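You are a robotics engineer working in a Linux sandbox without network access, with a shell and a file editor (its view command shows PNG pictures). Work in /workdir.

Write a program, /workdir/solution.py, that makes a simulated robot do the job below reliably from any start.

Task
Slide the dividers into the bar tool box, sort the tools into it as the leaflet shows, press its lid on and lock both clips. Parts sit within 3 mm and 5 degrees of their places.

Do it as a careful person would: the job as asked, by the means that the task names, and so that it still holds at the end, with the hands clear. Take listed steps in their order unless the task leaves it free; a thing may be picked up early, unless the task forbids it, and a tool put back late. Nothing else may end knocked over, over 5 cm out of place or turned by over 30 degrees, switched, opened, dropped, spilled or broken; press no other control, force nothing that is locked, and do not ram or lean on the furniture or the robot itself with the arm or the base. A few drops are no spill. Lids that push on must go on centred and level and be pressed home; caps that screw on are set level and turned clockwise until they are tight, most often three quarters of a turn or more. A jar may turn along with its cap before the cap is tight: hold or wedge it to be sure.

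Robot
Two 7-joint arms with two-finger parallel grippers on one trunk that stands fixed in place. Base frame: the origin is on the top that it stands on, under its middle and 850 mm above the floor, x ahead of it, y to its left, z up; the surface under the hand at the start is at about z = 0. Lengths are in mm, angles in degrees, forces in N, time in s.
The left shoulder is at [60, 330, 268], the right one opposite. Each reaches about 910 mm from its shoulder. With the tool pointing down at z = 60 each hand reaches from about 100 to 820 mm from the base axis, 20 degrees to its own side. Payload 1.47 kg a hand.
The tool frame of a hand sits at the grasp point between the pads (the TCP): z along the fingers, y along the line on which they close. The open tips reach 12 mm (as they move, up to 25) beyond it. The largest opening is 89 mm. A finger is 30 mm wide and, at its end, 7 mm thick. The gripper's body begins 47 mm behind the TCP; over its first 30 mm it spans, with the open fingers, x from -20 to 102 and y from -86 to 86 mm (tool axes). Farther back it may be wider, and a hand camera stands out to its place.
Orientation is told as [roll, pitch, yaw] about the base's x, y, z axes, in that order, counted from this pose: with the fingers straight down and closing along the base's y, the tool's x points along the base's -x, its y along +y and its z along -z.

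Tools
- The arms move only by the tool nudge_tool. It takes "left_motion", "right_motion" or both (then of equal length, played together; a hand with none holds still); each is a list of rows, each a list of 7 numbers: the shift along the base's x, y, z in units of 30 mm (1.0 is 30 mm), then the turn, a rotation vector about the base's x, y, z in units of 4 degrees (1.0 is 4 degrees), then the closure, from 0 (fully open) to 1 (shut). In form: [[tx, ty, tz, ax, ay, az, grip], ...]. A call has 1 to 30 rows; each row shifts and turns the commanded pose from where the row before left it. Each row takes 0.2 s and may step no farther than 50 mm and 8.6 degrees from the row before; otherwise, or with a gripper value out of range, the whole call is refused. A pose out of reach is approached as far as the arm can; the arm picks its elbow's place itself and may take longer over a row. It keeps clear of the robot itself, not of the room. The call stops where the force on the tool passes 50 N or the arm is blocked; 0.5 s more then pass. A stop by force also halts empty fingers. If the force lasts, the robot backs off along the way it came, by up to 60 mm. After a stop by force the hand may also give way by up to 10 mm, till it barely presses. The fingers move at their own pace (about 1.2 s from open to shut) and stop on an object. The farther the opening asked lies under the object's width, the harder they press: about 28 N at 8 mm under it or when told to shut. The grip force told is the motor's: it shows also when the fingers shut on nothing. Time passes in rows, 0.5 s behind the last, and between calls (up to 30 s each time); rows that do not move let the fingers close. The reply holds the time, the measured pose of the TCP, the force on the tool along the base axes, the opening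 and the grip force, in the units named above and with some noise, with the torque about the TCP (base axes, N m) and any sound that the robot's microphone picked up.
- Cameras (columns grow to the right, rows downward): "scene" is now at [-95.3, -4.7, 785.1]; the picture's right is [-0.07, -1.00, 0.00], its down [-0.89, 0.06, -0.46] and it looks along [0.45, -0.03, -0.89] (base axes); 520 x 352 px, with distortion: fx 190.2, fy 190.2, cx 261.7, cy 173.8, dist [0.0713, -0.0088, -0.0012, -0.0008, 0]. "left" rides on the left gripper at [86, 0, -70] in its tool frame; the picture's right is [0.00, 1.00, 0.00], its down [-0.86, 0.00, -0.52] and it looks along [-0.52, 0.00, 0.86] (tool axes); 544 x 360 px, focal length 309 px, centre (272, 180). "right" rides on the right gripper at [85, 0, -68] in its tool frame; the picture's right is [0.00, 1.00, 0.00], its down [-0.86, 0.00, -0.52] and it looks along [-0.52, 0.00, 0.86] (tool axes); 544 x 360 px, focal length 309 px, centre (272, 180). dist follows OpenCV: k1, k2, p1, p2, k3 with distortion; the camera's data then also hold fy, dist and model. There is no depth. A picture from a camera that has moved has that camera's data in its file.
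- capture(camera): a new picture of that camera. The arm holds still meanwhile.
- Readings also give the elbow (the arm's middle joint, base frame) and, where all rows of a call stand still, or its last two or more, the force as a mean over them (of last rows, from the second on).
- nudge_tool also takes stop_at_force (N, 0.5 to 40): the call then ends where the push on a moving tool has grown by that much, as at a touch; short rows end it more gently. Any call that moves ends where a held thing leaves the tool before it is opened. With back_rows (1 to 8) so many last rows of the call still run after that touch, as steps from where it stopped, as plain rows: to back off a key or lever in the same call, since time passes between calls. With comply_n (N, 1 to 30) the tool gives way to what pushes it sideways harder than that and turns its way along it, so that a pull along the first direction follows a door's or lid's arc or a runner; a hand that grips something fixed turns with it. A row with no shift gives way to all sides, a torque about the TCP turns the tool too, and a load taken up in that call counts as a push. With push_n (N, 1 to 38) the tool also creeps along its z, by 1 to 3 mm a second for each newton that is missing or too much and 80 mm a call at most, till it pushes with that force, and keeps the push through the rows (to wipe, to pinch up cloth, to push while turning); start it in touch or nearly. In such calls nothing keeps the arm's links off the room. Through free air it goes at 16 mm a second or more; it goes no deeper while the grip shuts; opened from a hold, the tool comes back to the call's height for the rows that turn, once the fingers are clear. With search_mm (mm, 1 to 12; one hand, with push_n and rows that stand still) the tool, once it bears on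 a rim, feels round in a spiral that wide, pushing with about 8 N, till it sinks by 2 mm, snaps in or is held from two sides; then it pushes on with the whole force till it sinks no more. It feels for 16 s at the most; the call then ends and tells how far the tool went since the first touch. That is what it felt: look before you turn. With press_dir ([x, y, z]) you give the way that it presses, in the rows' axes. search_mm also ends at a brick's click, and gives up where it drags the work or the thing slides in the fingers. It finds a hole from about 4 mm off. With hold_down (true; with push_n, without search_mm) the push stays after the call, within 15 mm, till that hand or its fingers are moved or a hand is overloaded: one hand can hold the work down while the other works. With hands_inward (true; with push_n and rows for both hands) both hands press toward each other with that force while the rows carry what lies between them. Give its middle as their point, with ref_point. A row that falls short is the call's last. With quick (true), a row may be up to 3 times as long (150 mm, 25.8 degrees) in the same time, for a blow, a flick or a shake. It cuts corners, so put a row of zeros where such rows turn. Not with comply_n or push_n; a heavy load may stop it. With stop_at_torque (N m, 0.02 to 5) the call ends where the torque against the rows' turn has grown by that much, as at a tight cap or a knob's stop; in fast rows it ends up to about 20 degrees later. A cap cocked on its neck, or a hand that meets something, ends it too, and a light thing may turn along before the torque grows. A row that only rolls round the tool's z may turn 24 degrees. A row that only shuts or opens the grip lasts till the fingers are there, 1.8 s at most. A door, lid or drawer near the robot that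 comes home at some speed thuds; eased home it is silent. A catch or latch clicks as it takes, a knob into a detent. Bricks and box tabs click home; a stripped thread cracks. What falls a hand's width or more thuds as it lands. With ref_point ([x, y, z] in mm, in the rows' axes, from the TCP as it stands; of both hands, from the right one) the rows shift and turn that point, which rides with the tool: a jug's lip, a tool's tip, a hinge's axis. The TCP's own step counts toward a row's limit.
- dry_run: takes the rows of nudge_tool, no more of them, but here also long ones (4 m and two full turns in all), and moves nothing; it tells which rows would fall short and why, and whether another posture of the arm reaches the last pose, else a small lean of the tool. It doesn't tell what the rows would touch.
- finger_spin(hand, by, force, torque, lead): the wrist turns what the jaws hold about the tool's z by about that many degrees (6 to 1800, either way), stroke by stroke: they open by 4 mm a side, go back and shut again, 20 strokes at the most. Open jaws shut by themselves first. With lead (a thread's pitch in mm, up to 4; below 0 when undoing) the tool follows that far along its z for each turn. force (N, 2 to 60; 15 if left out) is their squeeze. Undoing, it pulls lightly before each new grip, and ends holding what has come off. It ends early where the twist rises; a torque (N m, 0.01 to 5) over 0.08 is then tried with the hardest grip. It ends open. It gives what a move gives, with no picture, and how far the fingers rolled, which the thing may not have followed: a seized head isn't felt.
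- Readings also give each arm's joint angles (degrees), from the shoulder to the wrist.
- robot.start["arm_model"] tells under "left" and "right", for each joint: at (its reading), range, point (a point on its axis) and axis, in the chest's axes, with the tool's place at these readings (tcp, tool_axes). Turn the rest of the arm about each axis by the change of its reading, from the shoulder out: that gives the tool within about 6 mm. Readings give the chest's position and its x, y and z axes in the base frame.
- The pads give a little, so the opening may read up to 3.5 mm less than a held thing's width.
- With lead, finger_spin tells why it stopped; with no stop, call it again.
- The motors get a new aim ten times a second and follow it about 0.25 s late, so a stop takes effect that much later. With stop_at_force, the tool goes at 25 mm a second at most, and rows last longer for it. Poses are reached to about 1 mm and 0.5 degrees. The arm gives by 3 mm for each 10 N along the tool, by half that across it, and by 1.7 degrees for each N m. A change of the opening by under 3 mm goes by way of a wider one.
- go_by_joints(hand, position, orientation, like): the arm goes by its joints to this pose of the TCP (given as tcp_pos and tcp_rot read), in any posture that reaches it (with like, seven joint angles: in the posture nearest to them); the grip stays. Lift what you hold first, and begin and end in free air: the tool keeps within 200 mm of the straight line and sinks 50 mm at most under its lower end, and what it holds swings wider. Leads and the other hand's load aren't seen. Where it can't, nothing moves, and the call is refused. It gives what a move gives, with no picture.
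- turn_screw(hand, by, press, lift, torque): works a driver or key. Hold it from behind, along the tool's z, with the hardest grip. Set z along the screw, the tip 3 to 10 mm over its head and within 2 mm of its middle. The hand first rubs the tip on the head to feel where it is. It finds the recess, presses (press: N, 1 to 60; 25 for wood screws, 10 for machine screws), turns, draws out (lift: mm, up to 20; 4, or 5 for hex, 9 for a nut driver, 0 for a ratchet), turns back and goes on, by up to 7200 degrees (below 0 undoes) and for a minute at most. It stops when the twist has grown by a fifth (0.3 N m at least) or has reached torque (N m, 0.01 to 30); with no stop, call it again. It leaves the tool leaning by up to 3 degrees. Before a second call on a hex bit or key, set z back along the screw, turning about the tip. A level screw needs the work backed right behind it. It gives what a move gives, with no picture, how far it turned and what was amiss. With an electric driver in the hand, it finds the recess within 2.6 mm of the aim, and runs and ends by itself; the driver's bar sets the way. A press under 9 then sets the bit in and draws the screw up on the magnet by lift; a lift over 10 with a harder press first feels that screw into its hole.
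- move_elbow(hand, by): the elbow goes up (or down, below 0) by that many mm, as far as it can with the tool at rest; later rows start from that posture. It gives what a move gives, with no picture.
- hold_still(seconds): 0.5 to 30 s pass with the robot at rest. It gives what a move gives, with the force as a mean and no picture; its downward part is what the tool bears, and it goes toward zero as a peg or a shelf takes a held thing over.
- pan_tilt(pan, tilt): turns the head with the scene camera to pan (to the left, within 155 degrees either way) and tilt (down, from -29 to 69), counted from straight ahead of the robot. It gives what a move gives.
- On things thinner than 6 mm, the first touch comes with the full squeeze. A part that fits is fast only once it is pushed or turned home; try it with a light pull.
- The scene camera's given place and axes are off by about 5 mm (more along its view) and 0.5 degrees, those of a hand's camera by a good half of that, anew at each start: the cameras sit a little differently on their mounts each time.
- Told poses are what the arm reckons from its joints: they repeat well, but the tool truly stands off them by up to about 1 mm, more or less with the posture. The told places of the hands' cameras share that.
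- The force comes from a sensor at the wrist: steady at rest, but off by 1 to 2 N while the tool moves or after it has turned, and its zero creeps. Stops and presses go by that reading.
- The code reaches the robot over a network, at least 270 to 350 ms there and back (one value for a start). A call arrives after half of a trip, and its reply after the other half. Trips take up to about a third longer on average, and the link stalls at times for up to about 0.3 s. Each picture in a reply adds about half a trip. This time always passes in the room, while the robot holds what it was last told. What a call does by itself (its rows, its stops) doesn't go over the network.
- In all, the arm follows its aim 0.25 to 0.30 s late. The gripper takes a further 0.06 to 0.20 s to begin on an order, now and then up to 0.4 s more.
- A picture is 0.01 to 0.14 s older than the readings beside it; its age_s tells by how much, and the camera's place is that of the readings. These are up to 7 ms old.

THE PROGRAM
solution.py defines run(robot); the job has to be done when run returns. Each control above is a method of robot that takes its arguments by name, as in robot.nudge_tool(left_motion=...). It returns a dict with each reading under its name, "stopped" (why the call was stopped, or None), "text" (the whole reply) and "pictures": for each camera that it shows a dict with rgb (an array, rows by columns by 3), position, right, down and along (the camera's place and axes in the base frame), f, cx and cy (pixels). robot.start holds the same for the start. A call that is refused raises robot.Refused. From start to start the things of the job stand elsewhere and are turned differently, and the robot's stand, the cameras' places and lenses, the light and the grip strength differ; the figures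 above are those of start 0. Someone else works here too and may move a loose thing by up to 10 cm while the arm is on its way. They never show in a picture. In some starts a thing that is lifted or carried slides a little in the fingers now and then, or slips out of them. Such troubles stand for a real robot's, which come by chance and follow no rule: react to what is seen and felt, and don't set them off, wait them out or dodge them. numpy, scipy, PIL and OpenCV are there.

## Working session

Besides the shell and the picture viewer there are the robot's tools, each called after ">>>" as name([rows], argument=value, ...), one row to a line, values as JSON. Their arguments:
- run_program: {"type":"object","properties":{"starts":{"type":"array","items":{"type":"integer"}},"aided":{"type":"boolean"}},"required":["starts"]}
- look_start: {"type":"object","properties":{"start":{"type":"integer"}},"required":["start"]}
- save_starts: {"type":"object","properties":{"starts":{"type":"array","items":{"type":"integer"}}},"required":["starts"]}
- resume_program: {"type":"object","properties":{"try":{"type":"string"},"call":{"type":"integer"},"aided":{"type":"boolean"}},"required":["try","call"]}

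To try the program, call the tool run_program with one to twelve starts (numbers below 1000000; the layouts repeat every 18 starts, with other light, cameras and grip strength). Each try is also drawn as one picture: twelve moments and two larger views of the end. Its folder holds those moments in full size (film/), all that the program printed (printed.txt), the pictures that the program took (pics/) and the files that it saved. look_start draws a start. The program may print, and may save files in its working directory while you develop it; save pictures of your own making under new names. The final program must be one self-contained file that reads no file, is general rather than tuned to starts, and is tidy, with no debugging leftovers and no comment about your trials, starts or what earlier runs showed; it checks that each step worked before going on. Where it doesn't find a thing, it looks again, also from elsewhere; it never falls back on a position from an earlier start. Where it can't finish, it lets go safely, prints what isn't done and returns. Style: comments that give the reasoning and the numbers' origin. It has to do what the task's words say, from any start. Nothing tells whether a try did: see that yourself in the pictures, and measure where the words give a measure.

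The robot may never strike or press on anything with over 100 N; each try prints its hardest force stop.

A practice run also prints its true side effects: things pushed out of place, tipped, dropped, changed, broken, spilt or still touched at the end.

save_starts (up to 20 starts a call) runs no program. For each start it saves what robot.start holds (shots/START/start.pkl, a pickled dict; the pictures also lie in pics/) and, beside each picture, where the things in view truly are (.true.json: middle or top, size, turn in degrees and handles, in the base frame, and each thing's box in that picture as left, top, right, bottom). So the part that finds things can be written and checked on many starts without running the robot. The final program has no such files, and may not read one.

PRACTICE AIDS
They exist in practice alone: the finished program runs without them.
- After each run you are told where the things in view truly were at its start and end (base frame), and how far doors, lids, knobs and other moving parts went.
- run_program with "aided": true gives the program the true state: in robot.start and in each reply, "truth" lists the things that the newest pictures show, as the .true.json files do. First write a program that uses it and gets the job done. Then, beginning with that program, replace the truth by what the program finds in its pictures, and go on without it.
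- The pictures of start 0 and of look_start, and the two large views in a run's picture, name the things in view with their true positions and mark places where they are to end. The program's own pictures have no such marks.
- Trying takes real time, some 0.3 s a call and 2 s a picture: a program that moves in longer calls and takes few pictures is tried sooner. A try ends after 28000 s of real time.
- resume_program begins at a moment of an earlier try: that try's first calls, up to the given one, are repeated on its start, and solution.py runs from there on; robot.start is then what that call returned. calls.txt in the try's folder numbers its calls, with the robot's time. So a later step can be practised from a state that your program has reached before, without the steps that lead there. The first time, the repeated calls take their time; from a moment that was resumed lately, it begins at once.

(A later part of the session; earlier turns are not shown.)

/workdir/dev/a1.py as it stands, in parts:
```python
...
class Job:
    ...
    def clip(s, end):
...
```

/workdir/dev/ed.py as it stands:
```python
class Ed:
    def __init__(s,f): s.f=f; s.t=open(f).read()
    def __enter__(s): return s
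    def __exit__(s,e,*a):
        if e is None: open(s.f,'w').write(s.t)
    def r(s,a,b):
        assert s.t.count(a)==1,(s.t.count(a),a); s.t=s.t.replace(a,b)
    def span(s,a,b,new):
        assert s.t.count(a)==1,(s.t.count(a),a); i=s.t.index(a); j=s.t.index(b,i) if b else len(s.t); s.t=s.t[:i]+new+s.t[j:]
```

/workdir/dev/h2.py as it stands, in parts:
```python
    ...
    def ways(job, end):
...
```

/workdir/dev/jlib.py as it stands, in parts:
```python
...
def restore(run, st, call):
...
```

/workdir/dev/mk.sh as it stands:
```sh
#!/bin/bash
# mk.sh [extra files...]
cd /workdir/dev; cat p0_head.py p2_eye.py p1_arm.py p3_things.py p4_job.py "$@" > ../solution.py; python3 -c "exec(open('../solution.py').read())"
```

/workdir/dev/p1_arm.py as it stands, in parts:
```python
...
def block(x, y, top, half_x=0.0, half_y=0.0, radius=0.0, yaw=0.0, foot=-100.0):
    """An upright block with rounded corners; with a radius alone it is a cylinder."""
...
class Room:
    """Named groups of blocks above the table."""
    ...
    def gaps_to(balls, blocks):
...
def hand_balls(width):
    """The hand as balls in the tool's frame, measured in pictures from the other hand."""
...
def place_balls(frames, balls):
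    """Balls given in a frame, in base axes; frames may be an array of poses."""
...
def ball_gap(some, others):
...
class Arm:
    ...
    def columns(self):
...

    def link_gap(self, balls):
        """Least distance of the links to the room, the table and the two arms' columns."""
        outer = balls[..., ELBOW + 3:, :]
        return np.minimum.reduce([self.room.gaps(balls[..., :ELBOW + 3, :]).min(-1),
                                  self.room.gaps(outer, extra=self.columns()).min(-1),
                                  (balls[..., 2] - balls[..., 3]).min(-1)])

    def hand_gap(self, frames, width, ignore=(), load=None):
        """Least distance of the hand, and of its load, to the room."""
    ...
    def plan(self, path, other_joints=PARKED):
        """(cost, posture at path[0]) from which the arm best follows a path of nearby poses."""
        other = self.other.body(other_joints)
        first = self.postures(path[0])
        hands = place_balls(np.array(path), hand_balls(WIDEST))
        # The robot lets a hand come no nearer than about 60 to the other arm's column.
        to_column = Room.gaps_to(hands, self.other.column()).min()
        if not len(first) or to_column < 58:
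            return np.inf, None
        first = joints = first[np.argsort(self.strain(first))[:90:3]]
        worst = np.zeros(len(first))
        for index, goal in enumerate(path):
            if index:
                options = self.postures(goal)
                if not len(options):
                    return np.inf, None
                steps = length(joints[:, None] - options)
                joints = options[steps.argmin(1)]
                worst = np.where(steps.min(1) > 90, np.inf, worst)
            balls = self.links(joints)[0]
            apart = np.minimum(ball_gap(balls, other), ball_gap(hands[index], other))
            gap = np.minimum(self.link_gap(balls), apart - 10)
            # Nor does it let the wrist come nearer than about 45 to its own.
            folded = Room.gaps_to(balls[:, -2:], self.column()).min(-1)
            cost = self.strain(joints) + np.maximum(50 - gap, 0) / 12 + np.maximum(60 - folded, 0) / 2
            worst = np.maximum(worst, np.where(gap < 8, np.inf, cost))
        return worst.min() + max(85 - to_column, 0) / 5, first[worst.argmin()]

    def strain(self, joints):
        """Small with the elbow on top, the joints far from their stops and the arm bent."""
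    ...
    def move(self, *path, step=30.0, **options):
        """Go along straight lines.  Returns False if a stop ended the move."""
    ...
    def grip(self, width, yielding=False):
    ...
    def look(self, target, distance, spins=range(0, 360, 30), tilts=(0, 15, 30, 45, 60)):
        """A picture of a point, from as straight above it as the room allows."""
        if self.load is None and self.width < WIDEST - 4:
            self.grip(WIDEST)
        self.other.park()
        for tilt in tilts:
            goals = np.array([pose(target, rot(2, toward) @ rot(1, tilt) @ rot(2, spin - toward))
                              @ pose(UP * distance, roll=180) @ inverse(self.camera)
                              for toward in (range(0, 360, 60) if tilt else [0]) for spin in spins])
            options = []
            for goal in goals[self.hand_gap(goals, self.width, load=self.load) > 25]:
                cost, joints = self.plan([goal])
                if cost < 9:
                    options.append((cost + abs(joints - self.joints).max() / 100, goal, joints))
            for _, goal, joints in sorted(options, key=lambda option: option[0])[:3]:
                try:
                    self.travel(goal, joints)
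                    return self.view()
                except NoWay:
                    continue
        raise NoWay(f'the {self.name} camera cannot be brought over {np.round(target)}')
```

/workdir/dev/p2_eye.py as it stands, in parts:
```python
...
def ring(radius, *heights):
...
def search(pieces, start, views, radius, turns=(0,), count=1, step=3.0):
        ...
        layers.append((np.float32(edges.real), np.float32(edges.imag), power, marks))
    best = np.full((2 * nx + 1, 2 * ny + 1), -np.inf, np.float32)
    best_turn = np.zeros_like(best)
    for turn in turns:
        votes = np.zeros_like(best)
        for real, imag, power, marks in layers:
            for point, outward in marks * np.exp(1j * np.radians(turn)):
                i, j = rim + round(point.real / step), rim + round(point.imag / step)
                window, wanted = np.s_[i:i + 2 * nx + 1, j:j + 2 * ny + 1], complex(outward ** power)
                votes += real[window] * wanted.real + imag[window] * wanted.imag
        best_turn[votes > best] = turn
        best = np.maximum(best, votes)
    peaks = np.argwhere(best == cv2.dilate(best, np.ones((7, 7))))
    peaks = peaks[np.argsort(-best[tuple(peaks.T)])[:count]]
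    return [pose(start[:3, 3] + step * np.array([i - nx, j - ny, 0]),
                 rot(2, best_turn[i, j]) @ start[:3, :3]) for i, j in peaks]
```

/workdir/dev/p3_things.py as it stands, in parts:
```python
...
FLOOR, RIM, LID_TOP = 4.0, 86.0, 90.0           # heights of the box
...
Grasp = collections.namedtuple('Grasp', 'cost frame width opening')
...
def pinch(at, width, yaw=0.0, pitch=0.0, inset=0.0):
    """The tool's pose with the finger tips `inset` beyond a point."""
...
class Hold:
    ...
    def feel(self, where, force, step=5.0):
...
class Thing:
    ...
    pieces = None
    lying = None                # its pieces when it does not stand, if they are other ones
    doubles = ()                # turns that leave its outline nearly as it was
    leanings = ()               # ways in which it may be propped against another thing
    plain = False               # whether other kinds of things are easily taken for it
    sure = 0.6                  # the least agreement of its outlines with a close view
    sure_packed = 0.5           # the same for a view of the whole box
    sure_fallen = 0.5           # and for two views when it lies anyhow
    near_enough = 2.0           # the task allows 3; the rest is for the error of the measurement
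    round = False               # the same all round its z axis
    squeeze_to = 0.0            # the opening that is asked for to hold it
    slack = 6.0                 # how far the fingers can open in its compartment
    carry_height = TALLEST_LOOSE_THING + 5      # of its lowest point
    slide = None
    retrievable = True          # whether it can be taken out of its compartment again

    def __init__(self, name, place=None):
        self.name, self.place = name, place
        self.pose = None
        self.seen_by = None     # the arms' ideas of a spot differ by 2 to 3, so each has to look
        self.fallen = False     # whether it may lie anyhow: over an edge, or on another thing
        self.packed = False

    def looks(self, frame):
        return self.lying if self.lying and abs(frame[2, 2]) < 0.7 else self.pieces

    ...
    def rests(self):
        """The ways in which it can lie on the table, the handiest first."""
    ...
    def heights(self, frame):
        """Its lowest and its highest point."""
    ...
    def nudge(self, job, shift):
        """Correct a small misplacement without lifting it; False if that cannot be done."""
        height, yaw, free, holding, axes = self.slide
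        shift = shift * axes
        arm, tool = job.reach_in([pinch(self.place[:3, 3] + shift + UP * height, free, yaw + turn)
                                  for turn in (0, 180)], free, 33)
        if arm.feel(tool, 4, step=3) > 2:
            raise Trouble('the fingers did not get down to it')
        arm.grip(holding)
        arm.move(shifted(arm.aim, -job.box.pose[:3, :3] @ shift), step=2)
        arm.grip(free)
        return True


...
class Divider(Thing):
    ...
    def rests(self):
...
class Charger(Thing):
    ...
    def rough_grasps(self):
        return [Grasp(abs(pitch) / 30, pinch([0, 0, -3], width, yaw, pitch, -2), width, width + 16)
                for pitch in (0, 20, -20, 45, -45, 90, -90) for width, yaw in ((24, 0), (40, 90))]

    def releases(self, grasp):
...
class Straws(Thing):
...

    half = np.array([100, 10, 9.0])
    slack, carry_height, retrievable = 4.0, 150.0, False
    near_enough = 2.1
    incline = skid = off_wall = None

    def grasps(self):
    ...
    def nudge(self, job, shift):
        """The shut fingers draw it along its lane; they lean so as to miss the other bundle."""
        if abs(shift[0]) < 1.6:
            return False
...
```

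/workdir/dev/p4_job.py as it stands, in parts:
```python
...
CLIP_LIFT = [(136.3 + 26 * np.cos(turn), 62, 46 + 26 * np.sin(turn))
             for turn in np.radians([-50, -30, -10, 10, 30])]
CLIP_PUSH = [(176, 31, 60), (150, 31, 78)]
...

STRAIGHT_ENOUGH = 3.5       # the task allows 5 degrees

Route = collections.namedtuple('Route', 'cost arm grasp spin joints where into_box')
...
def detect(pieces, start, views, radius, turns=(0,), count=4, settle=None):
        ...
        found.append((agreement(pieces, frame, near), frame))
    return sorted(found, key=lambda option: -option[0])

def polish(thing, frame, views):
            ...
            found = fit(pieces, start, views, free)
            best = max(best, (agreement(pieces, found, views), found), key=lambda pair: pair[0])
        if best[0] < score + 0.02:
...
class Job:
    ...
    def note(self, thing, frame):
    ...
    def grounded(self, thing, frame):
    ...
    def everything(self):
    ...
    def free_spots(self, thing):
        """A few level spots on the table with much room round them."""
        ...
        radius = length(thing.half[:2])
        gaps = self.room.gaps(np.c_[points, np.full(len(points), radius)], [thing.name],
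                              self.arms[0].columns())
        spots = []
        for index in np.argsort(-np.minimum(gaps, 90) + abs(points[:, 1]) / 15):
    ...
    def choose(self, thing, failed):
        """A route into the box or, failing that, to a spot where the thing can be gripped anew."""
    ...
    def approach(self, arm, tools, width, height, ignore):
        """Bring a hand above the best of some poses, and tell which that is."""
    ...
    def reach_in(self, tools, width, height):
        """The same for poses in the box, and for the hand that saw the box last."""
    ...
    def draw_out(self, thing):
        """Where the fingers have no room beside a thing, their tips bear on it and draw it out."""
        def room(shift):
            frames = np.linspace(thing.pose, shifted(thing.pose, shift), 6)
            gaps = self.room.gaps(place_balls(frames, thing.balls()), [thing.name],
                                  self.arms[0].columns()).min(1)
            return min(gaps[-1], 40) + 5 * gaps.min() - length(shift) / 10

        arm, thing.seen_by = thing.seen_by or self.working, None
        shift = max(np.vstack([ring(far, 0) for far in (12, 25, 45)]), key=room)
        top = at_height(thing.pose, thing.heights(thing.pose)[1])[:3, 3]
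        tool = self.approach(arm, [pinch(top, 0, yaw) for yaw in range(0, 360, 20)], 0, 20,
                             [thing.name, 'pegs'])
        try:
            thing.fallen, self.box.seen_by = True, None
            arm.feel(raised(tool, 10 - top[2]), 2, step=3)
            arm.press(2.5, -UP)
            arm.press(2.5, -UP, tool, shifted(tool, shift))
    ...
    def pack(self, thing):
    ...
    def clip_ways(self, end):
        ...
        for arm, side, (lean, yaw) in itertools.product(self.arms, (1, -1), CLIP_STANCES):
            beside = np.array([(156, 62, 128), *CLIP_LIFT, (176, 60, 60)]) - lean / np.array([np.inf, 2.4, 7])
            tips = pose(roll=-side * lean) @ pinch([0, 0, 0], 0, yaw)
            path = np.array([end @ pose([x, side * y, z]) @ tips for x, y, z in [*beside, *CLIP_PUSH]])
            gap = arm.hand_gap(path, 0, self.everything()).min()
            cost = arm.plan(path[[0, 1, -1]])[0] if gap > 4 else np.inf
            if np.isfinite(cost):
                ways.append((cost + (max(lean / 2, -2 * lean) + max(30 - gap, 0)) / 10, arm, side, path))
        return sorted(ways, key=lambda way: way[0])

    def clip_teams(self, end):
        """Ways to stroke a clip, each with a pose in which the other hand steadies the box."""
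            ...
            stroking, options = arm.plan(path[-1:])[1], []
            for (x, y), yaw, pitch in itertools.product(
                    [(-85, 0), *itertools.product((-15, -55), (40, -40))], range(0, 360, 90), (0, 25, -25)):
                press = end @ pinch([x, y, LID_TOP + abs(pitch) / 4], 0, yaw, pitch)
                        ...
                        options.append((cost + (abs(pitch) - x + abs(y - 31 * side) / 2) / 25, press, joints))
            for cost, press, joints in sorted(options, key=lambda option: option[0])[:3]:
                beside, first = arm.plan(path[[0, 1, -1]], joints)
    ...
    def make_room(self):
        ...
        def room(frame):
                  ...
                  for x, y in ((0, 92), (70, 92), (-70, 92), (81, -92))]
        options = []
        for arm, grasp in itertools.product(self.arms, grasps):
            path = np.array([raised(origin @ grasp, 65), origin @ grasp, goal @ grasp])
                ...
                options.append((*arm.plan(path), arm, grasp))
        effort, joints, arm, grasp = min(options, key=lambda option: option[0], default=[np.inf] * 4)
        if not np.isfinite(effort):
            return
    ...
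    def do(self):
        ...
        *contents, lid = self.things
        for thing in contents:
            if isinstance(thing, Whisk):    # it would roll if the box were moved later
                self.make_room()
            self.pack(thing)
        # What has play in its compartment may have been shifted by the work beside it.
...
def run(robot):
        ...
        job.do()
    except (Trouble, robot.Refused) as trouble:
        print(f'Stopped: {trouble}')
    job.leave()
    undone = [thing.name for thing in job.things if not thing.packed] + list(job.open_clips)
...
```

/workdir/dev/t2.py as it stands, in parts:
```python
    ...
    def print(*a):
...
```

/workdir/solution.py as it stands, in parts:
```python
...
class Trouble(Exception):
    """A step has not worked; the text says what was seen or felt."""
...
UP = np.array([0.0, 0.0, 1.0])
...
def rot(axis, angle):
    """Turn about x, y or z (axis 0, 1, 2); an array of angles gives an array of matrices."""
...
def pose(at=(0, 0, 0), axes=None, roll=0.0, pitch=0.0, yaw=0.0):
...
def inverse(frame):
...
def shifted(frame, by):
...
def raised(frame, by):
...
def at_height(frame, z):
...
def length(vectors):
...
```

```bash
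cd /workdir/dev && mkdir -p bak40 && cp p?_*.py bak40/ && cat > e1.py <<'E'
from ed import Ed
with Ed('p1_arm.py') as e:
    e.r('''            cost = self.strain(joints) + np.maximum(50 - gap, 0) / 12 + np.maximum(60 - folded, 0) / 2
''','''            cost = self.strain(joints) + (50 - gap).clip(0) / 12 + (60 - folded).clip(0) / 2
''')
    e.r('''            goals = np.array([pose(target, rot(2, toward) @ rot(1, tilt) @ rot(2, spin - toward))
                              @ pose(UP * distance, roll=180) @ inverse(self.camera)
                              for toward in (range(0, 360, 60) if tilt else [0]) for spin in spins])
''','''            sides = range(0, 360, 60) if tilt else [0]
            goals = np.array([pose(target, rot(2, side) @ rot(1, tilt) @ rot(2, spin - side))
                              @ pose(UP * distance, roll=180) @ inverse(self.camera)
                              for side in sides for spin in spins])
''')
    e.r('''    def link_gap(self, balls):''','''    def cramped(self):
        """Within 190 of its column a hand gets down only if it leans."""
        return [block(*arm.shoulder[:2], 200, radius=190) for arm in (self, self.other)]

    def link_gap(self, balls):''')
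with Ed('p2_eye.py') as e:
    e.r('''                window, wanted = np.s_[i:i + 2 * nx + 1, j:j + 2 * ny + 1], complex(outward ** power)
''','''                window = np.s_[i:i + 2 * nx + 1, j:j + 2 * ny + 1]
                wanted = complex(outward ** power)
''')
with Ed('p3_things.py') as e:
    e.r('''    near_enough = 2.0           #''','''    near_enough = 1.7           #''')
    e.r('''        self.packed = False

''','''        self.packed = False
        self.nudged_by, self.beyond = None, 0       # see nudge

''')
    e.span('''        shift = shift * axes
''','''        arm.grip(free)
''','''        middle = self.place[:3, 3] + shift * axes + UP * height
        arm, tool = job.reach_in([pinch(middle, free, yaw + turn) for turn in (0, 180)], free, 33)
        if all(arm.feel(tool, 4, step) > 2 for step in (3, 1, 1)):
            raise Trouble('the fingers did not get down to it')
        # A small error that has outlasted this hand's last nudge is its own, so it aims beyond.
        again = self.nudged_by is arm and length(shift) < 4
        self.nudged_by, self.beyond = arm, again * (self.beyond + shift * (0.7, 0.7, 0))
        arm.grip(holding)
        arm.move(shifted(arm.aim, -job.box.pose[:3, :3] @ (shift * axes + self.beyond)), step=2)
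''')
    e.r('''    near_enough = 2.1
''','')
    e.r("if abs(shift[0]) < 1.6:","if abs(shift[0]) < 1.5:")
    e.r('''        return [Grasp(abs(pitch) / 30, pinch([0, 0, -3], width, yaw, pitch, -2), width, width + 16)
                for pitch in (0, 20, -20, 45, -45, 90, -90) for width, yaw in ((24, 0), (40, 90))]
''','''        return [Grasp(pitch / 30, pinch([0, 0, z], width, yaw, side * pitch, -2), width, width + 16)
                for pitch, z in ((0, -3), (20, -3), (45, -3), (90, -3), (120, -8))
                for side in (1, -1) for width, yaw in ((24, 0), (40, 90))]
''')
with Ed('p4_job.py') as e:
    e.r('''        gaps = self.room.gaps(np.c_[points, np.full(len(points), radius)], [thing.name],
                              self.arms[0].columns())
''','''        balls = np.c_[points, np.full(len(points), radius)]
        gaps = np.minimum(self.room.gaps(balls, [thing.name], self.arms[0].columns()),
                          Room.gaps_to(balls, self.arms[0].cramped()) + radius + 25)
''')
    e.span('''        def room(shift):
''','''        try:
            thing.fallen, self.box.seen_by = True, None''','''        def room(shift):
            frames = np.linspace(thing.pose, shifted(thing.pose, shift), 6)
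            balls = place_balls(frames, thing.balls())
            gaps = self.room.gaps(balls, [thing.name], arm.columns()).min(1)
            cramped = min(Room.gaps_to(balls[-1], arm.cramped()).max(), 0)
            return min(gaps[-1], 40) + 5 * min(gaps.min(), 20) + cramped / 2 - length(shift) / 10

        arm, thing.seen_by = thing.seen_by or self.working, None
        shift = max(np.vstack([ring(far, 0) for far in (12, 25, 45, 70)]), key=room)
        top = at_height(thing.pose, thing.heights(thing.pose)[1])[:3, 3]
        lean = 30 * (length(top[:2] - arm.shoulder[:2]) < 210)
        tools = [pose(top + UP * lean / 10, yaw=yaw, roll=side * lean) @ pinch([0, 0, 0], 0)
                 for yaw in range(0, 360, 20) for side in (1, -1)]
        tool = self.approach(arm, tools, 0, 20, [thing.name, 'pegs'])
''')
    e.span('''            beside = np.array([(156, 62, 128)''','''        return sorted(ways''','''            beside = np.array([(156, 62, 128), *CLIP_LIFT, (176, 60, 60)])
            beside -= (0, lean / 2.4, lean / 7)     # leaning fingers touch it with their very tips
            tips = pose(roll=-side * lean) @ pinch([0, 0, 0], 0, yaw)
            path = end @ [pose([x, side * y, z]) @ tips for x, y, z in [*beside, *CLIP_PUSH]]
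            gap = arm.hand_gap(path, 0, self.everything()).min()
            cost = arm.plan(path[[0, 1, -1]])[0] if gap > 4 else np.inf
            if np.isfinite(cost):
                cost += (max(lean / 2, -2 * lean) + max(30 - gap, 0)) / 10
                ways.append((cost, arm, side, path))
''')
    e.span('''            for (x, y), yaw, pitch in itertools.product(
''','''            for cost, press, joints in sorted(''','''            for (x, y), yaw, pitch in itertools.product(LID_SPOTS, range(0, 360, 90), (0, 25, -25)):
                press = end @ pinch([x, y, LID_TOP + abs(pitch) / 4], 0, yaw, pitch)
                if arm.other.hand_gap(press, 0, self.everything()) > 10:
                    cost, joints = arm.other.plan([raised(press, 60), press], stroking)
                    if np.isfinite(cost):
                        cost += (abs(pitch) - x + abs(y - 31 * side) / 2) / 25
                        options.append((cost, press, joints))
''')
    e.r('''
STRAIGHT_ENOUGH =''','''# Where the other hand may bear on the lid meanwhile: round its handle.
LID_SPOTS = [(-85, 0), (-55, 40), (-55, -40), (-15, 40), (-15, -40)]

STRAIGHT_ENOUGH =''')
    e.r('''        options = []
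        for arm, grasp in itertools.product(self.arms, grasps):''','''        options = [(np.inf, None, None, None)]
        for arm, grasp in itertools.product(self.arms, grasps):''')
    e.r('''min(options, key=lambda option: option[0], default=[np.inf] * 4)
        if not np.isfinite(effort):''','''min(options, key=lambda option: option[0])
        if arm is None:''')
    e.r("effort, joints, arm, grasp =","_, joints, arm, grasp =")
    e.r('''        for thing in contents:
            if thing.name in ('charger', 'sticker roll', 'cup 3', 'whisk'):
                self.pack(thing)
''','''        for name in ('charger', 'sticker roll', 'cup 3', 'white straws', 'whisk'):
            self.pack(next(thing for thing in contents if thing.name == name))
''')
    e.r('''    except (Trouble, robot.Refused) as trouble:
        print(f'Stopped: {trouble}')
''','''    except Exception as trouble:        # whatever has gone wrong, the hands must let go safely
        print(f'Stopped: {trouble!r}')
''')
E
python3 e1.py && bash mk.sh && awk 'length>100{print FILENAME": "FNR": "length}' ../solution.py; python3 -m pyflakes ../solution.py 2>&1 | head; grep -c 'lambda option: option\[0\]\|lambda pair: pair\[0\]\|lambda option: -option\[0\]\|lambda way: way' ../solution.py; head -30 fake.py
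```

```text
../solution.py: 1883: 101
python3.13: No module named pyflakes
13
# kinematic fake robot with perfect vision: python3 fake.py [jitter seed] starts...
from t4 import *
import t4, traceback
class Fake:
    class Refused(Exception): pass
    def __init__(s, start):
        s.start = start; s.q = {h: np.array(start[h + '_joint angles']) for h in ('left', 'right')}; s.w = dict(left=89., right=89.); s.held = dict(left=0, right=0); s.f = dict(left=0, right=0); s.n = 0; s.ref = 0; s.minroom = 99
    def reply(s, text=''):
        s.n += 1; o = dict(text=text, stopped=None)
        for h, a in s.A.items():
            T = a.links(s.q[h])[1]
            o.update({h + '_tcp_pos': T[:3, 3], h + '_tcp_rot': Rotation.from_matrix(T[:3, :3] @ FINGERS_DOWN).as_euler('xyz', degrees=True), h + '_joint angles': s.q[h], h + '_width': s.w[h], h + '_ft_force': [0, 0, 0], h + '_finger_force': s.f[h]})
        return o
    def bad(s, a, Q):
        balls, tools = a.links(Q); hand = place_balls(tools, hand_balls(s.w[a.name])); o = a.other.body()
        return (Room.gaps_to(hand, s.job.room.groups['mast']).min() < 22 or Room.gaps_to(hand, a.other.column()).min() < 60 or ball_gap(np.concatenate([balls, hand], 1), o).min() < 15 or ball_gap(hand, balls[:, :3]).min() < 40)
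    def go_by_joints(s, hand, position, orientation, like):
        if s.bad(s.A[hand], np.linspace(s.q[hand], like, 25)): s.ref += 1; raise s.Refused()
        s.q[hand] = np.array(like); return s.reply()
    def nudge_tool(s, left_motion=None, right_motion=None, **k):
        h = 'left' if left_motion else 'right'; a = s.A[h]; T = a.links(s.q[h])[1]; rows = left_motion or right_motion
        assert len(rows) <= 30, len(rows)
        for i, r in enumerate(rows):
            T = pose(T[:3, 3] + np.array(r[:3]) * 30, turn_of(np.array(r[3:6]) * 4) @ T[:3, :3])
            if i % 4 == 0 or i == len(rows) - 1:
                o = a.postures(T)
                if len(o) and length(o - s.q[h]).min() > 50:
                    q = s.q[h].copy(); err = lambda q: np.concatenate(difference(a.links(q)[1], T)) * (1, 1, 1, 4, 4, 4)
                    for _ in range(15):
                        e0 = err(q); J = np.array([e0 - err(q + d * .1) for d in np.eye(7)]).T * 10
```

```bash
cd /workdir/dev && sed -i 's/key=lambda option: option\[0\]\([),]\)/key=by_first\1/; s/key=lambda pair: pair\[0\])/key=by_first)/; s/key=lambda way: way\[0\])/key=by_first)/; s/key=lambda option: -option\[0\])/key=by_first, reverse=True)/' p?_*.py && cat > e2.py <<'E'
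from ed import Ed
with Ed('p0_head.py') as e:
    e.r('''# ---------------------------------------------------------------------------------------------
# Poses''','''def by_first(option):
    """Options are tuples that begin with their cost or their score."""
    return option[0]


# ---------------------------------------------------------------------------------------------
# Poses''')
with Ed('p4_job.py') as e:
    e.r('''                gap = ball_gap(place_balls(tool, hand_balls(30)), place_balls(offer, hand_balls(62)))
''','''                gap = ball_gap(place_balls(tool, hand_balls(30)),
                               place_balls(offer, hand_balls(62)))
''')
E
python3 e2.py; grep -n 'lambda' p1_arm.py p4_job.py | cut -c1-130; cat > t10.py <<'E'
from jlib import *
np.set_printoptions(precision=1,suppress=True,linewidth=200)
job=restore(40,66,163); th=job.things[4]; th.fallen=True
print(job.free_spots(th))
for rest in th.rests()[1:]:
 for yaw in range(0,360,45):
    job.note(th,job.grounded(th,pose([154,433,0],yaw=yaw)@rest))
    try: r=job.choose(th,[]); print(yaw,round(r.cost,1),r.grasp.cost,r.into_box,(job.box.pose@r.where)[:3,2:].T.ravel(),end=' | ')
    except Trouble as e: print(yaw,'NO',end=' | ')
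 print()
E
python3 t10.py
```

```text
p4_job.py:8:LEAFLET_EDGES = [Piece(slab(67, 210, (z,)), LIGHT, 1, lambda p, z=z: p[:, 0] * z > 5000)
p4_job.py:37:    views = sorted(views, key=lambda view: abs(view.project(point)[0] - view.centre)
p4_job.py:138:                                   lambda frame: self.grounded(thing, frame)):
p4_job.py:185:            found.append(max(frames, key=lambda frame: agreement(pieces, frame, views)))
p4_job.py:230:                                key=lambda frame: agreement(Box.marks, frame, views)))
p4_job.py:261:        for thing in sorted(self.things[4:], key=lambda thing: isinstance(thing, Cup)):
p4_job.py:479:        route = min(routes, key=lambda option: option.cost)
p4_job.py:537:        route, offer, offering = min(options, key=lambda option: option[0].cost, default=[None] * 3)
p4_job.py:771:        return sorted(teams, key=lambda team: team.cost)
p4_job.py:779:            near = min(frame, frame @ HALF_TURN, key=lambda end: end[0, 0])
[array([320, 400,   5]), array([240, 540,   5]), array([420, 560,   5])]
0 16.3 4.0 False [  0.   1.   0. 320. 400.  12.] | 45 11.1 1.5 False [  0.   0.   1. 320. 400.  29.] | 90 5.2 1.5 False [  0.   0.   1. 320. 400.  29.] | 135 5.1 1.5 False [  0.   0.   1. 320. 400.  29.] | 180 7.0 1.5 False [  0.   0.   1. 320. 400.  29.] | 225 14.9 1.5 False [  0.   0.   1. 320. 400.  29.] | 270 15.2 4.0 False [  0.  -1.   0. 320. 400.  12.] | 315 16.1 4.0 False [  0.   1.   0. 320. 400.  12.] | 
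0 7.2 2.0 True [  0.    0.    1.  385.8 -59.6  33. ] | 45 4.6 2.0 True [  0.    0.    1.  385.8 -59.6  33. ] | 90 4.2 1.5 False [  0.   0.   1. 320. 400.  29.] | 135 9.4 2.0 True [  0.    0.    1.  385.8 -59.6  33. ] | 180 19.0 4.0 False [ -0.  -1.   0. 320. 400.  20.] | 225 19.3 4.0 False [  1.  -0.   0. 420. 560.  20.] | 270 21.0 4.0 False [  1.  -0.   0. 420. 560.  20.] | 315 10.3 2.0 True [  0.    0.    1.  385.8 -59.6  33. ] | 
```

```bash
cd /workdir/dev && sed -n 31,120p fake.py | cut -c1-260; bash mk.sh dbg.py
```

```text
                        q += J.T @ np.linalg.solve(J @ J.T + np.eye(6), e0)
                    if length(err(q)) < 2 and a.margin(q) > 0: o = q[None]
                if not len(o) or length(o - s.q[h]).min() > 80:
                    if VERB: print('  short', h, s.q[h].round(), o[length(o - s.q[h]).argmin()].round() if len(o) else None, T[:3, 3].round(), np.sum(rows, 0)[:3] * 30, [f.name for f in traceback.extract_stack()[-6:-2]])
                    return s.reply('out of reach')
                s.q[h] = o[length(o - s.q[h]).argmin()]
        w = (1 - r[6]) * 89
        if w > s.held[h] and s.f[h]: s.held[h] = 0
        s.f[h] = 20 * (w < s.held[h]); s.w[h] = max(w, s.held[h])
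        return s.reply('heard: snap click')
def trial(st, seed=None):
    job = mkjob(st); rb = job.robot = Fake(job.robot.start); rb.job = job; rb.A = {a.name: a for a in job.arms}; L = []
    for a in job.arms: a.robot = rb
    if seed is not None:
        rng = np.random.default_rng(seed * 100 + st)
        for th in job.things[4:]:
            P = th.pose
            for _ in range(20):
                d = rng.uniform(40, 100) * np.exp(1j * rng.uniform(0, 7)); th.pose = shifted(P, [d.real, d.imag, 0])
                if job.room.gaps(place_balls(th.pose, th.balls()), [th.name], job.arms[0].columns()).min() > 8 and th.pose[0, 3] > 0: break
                th.pose = P
            job.note(th, th.pose)
    if os.environ.get('FALL'):
        rng = np.random.default_rng(int(os.environ['FALL']) * 100 + st); PK = Job.pack
        def pack(th):
            for _ in range(50):
                f = rng.uniform(0, .8); R = th.rests(); p = th.pose[:3, 3] * (1 - f) + f * job.box.pose[:3, 3] + rng.normal(0, 40, 3)
                F = job.grounded(th, pose(p, yaw=rng.uniform(0, 360)) @ R[rng.integers(min(1, len(R) - 1), len(R))])
                if job.room.gaps(place_balls(F, th.balls()), [th.name], job.arms[0].columns()).min() > 2: job.note(th, F); th.fallen = True; break
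            return PK(job, th)
        job.pack = pack
    Job.examine = lambda job, th, arm: (1, th.pose)
    def close_on(th, arm, grasp, yielding=False):
        rb.held[arm.name] = grasp.width; return CLOSE(th, arm, grasp, yielding)
    Job.close_on = staticmethod(close_on)
    Arm.view = lambda a: None
    Job.spot = lambda *a, **k: True; Job.still_there = lambda *a: True; Job.box_has_moved = lambda *a: False; t4.agreement = lambda *a: 0; t4.polish = lambda p, f, *a: (1, f)
    t4.detect = lambda p, f, *a, **k: [(1, f)]
    def pick(job, th, route):
        if not route.into_box: L.append('relay ' + th.name if seed else th.name[:2] + '%.0f' % angle_between(th.pose[:3, 2], UP))
        return PICK(job, th, route)
    def hunt(job, th, *a): raise Trouble('hunt')
    Job.pick = pick; Job.hunt = hunt; t4.print = lambda *a: L.append(' '.join(map(str, a)))
    t0 = time.time()
    for a in job.arms: a.park()
    L.append(f'views {len(job.survey())}')
    for th in job.things + list(job.open_clips):
        if not isinstance(th, str) and th.name == 'whisk':
            b = job.box.pose; job.make_room(); b is job.box.pose or L.append(f'room {difference(b, job.box.pose)[0][:2]} {difference(b, job.box.pose)[1][2]:.0f}')
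        try: job.lock(th) if isinstance(th, str) else job.pack(th)
        except Trouble as e:
            L.append('!!!' + str(e) + ('' if isinstance(th, str) or th.pose is None else str(apply(inverse(job.box.pose), th.pose[:3, 3]).round()) + '%.0f' % angle_between(th.pose[:3, 2], UP)))
            if not isinstance(th, str): job.note(th, job.box.pose @ th.place); th.packed = True
            for a in job.arms: a.load = None
    if job.open_clips: L.append('!!!' + str(job.open_clips))
    print(st, f'{time.time() - t0:.0f}s calls', rb.n, 'ref', rb.ref, ' | '.join(f'{k} x{n}' if n > 1 else k for k, n in collections.Counter(L).items()), flush=True)
PICK = Job.pick; CLOSE = Job.close_on; import os; VERB = os.environ.get('V')
if __name__ == '__main__':
    a = sys.argv[1:]; seed = None
    if a and a[0] == 'jitter': seed = int(a[1]); a = a[2:]
    for st in map(int, a) if a else range(18): trial(st, seed)
```

```bash
cd /workdir/dev && (timeout 550 python3 fake.py 0 1 2 3 4 5 6 7 8 2>&1 | uniq | cut -c1-200 | head -30 > /tmp/a.txt & timeout 550 python3 fake.py 9 10 11 12 13 14 15 16 17 2>&1 | uniq | cut -c1-200 | head -30 > /tmp/b.txt; wait); cat /tmp/a.txt /tmp/b.txt
```

```text
0 20s calls 292 ref 0 views 10
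1 15s calls 294 ref 0 views 10
2 28s calls 332 ref 0 views 10
3 22s calls 304 ref 0 views 10
4 18s calls 296 ref 0 views 10
5 18s calls 305 ref 0 views 10
6 15s calls 302 ref 0 views 10
7 22s calls 313 ref 0 views 10
8 20s calls 297 ref 0 views 10 | right clip: the right arm finds no clear way to [151.  80. 153.]
9 35s calls 332 ref 0 views 10 | st0 x2
10 28s calls 303 ref 0 views 10
11 21s calls 313 ref 0 views 10 | st0
12 21s calls 325 ref 0 views 10 | ch0
13 17s calls 300 ref 0 views 10
14 36s calls 333 ref 0 views 10 | room [32.  0.] 20 | whisk: the left arm finds no clear way to [ 11. 200. 210.] x2 | wh0
15 19s calls 295 ref 0 views 10
16 25s calls 317 ref 0 views 10 | room [32.  0.] -20
17 17s calls 308 ref 0 views 10
```

```bash
cd /workdir/runs && for f in 02[3-9]_start*/log.txt 03[0-48]_start*/log.txt 040_start*/log.txt; do grep -B3 'RAISE Lost' $f 2>/dev/null | grep 'left the tool' | sed "s|^|${f%/log.txt} |" | cut -c1-150; done; ls -d 02[3-9]_start* 03[0-48]_start* 040_start* | wc -l
```

```text
023_start9    #244 nudge r  d=[0.0,0.0,80.7] t=426.9 [353.7,-21.8,176.5] [-0.3,-0.1,-162.5] F[0.1,0.1,-0.1] T[-0.01,0.0,0.0] w=0.0/22.8 INHAND[11,0,73
025_start9    #590 nudge l  d=[0.0,0.0,105.8] t=1064.8 [13.8,185.2,154.6] [-0.3,45.1,-144.0] F[-0.1,0.2,-0.4] T[0.01,-0.04,-0.03] w=0.0/23.2 INHAND[-9
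025_start9    #843 go_by r  t=1525.8 [387.6,-78.0,166.4] [0.4,0.2,-164.6] F[-0.4,0.3,-0.1] T[-0.03,-0.04,0.0] w=0.0/20.1 q[43,-6,-5,134,-1,52,23] INHA
033_start16    #280 nudge r  d=[0.0,0.0,106.8] t=568.8 [61.7,88.7,74.5] [-0.1,-14.5,-144.0] F[0.5,0.5,2.2] T[0.08,0.03,-0.02] w=44.8/1.1 stopped in ro
040_start58    #432 go_by r  t=872.4 [322.7,-4.6,167.0] [-0.2,-20.2,-89.5] F[0.0,-0.1,0.1] T[0.05,0.01,0.02] w=0.0/21.9 q[52,7,5,117,-12,73,-28] INHAN
040_start66    #183 nudge l {'stop_at_force': 3.0} d=[0.4,-0.2,-82.9] t=383.1 [193.3,473.9,65.3] [0.0,-45.3,-135.1] F[-0.3,0.1,-0.2] T[-0.04,-0.02,0.0
49
```

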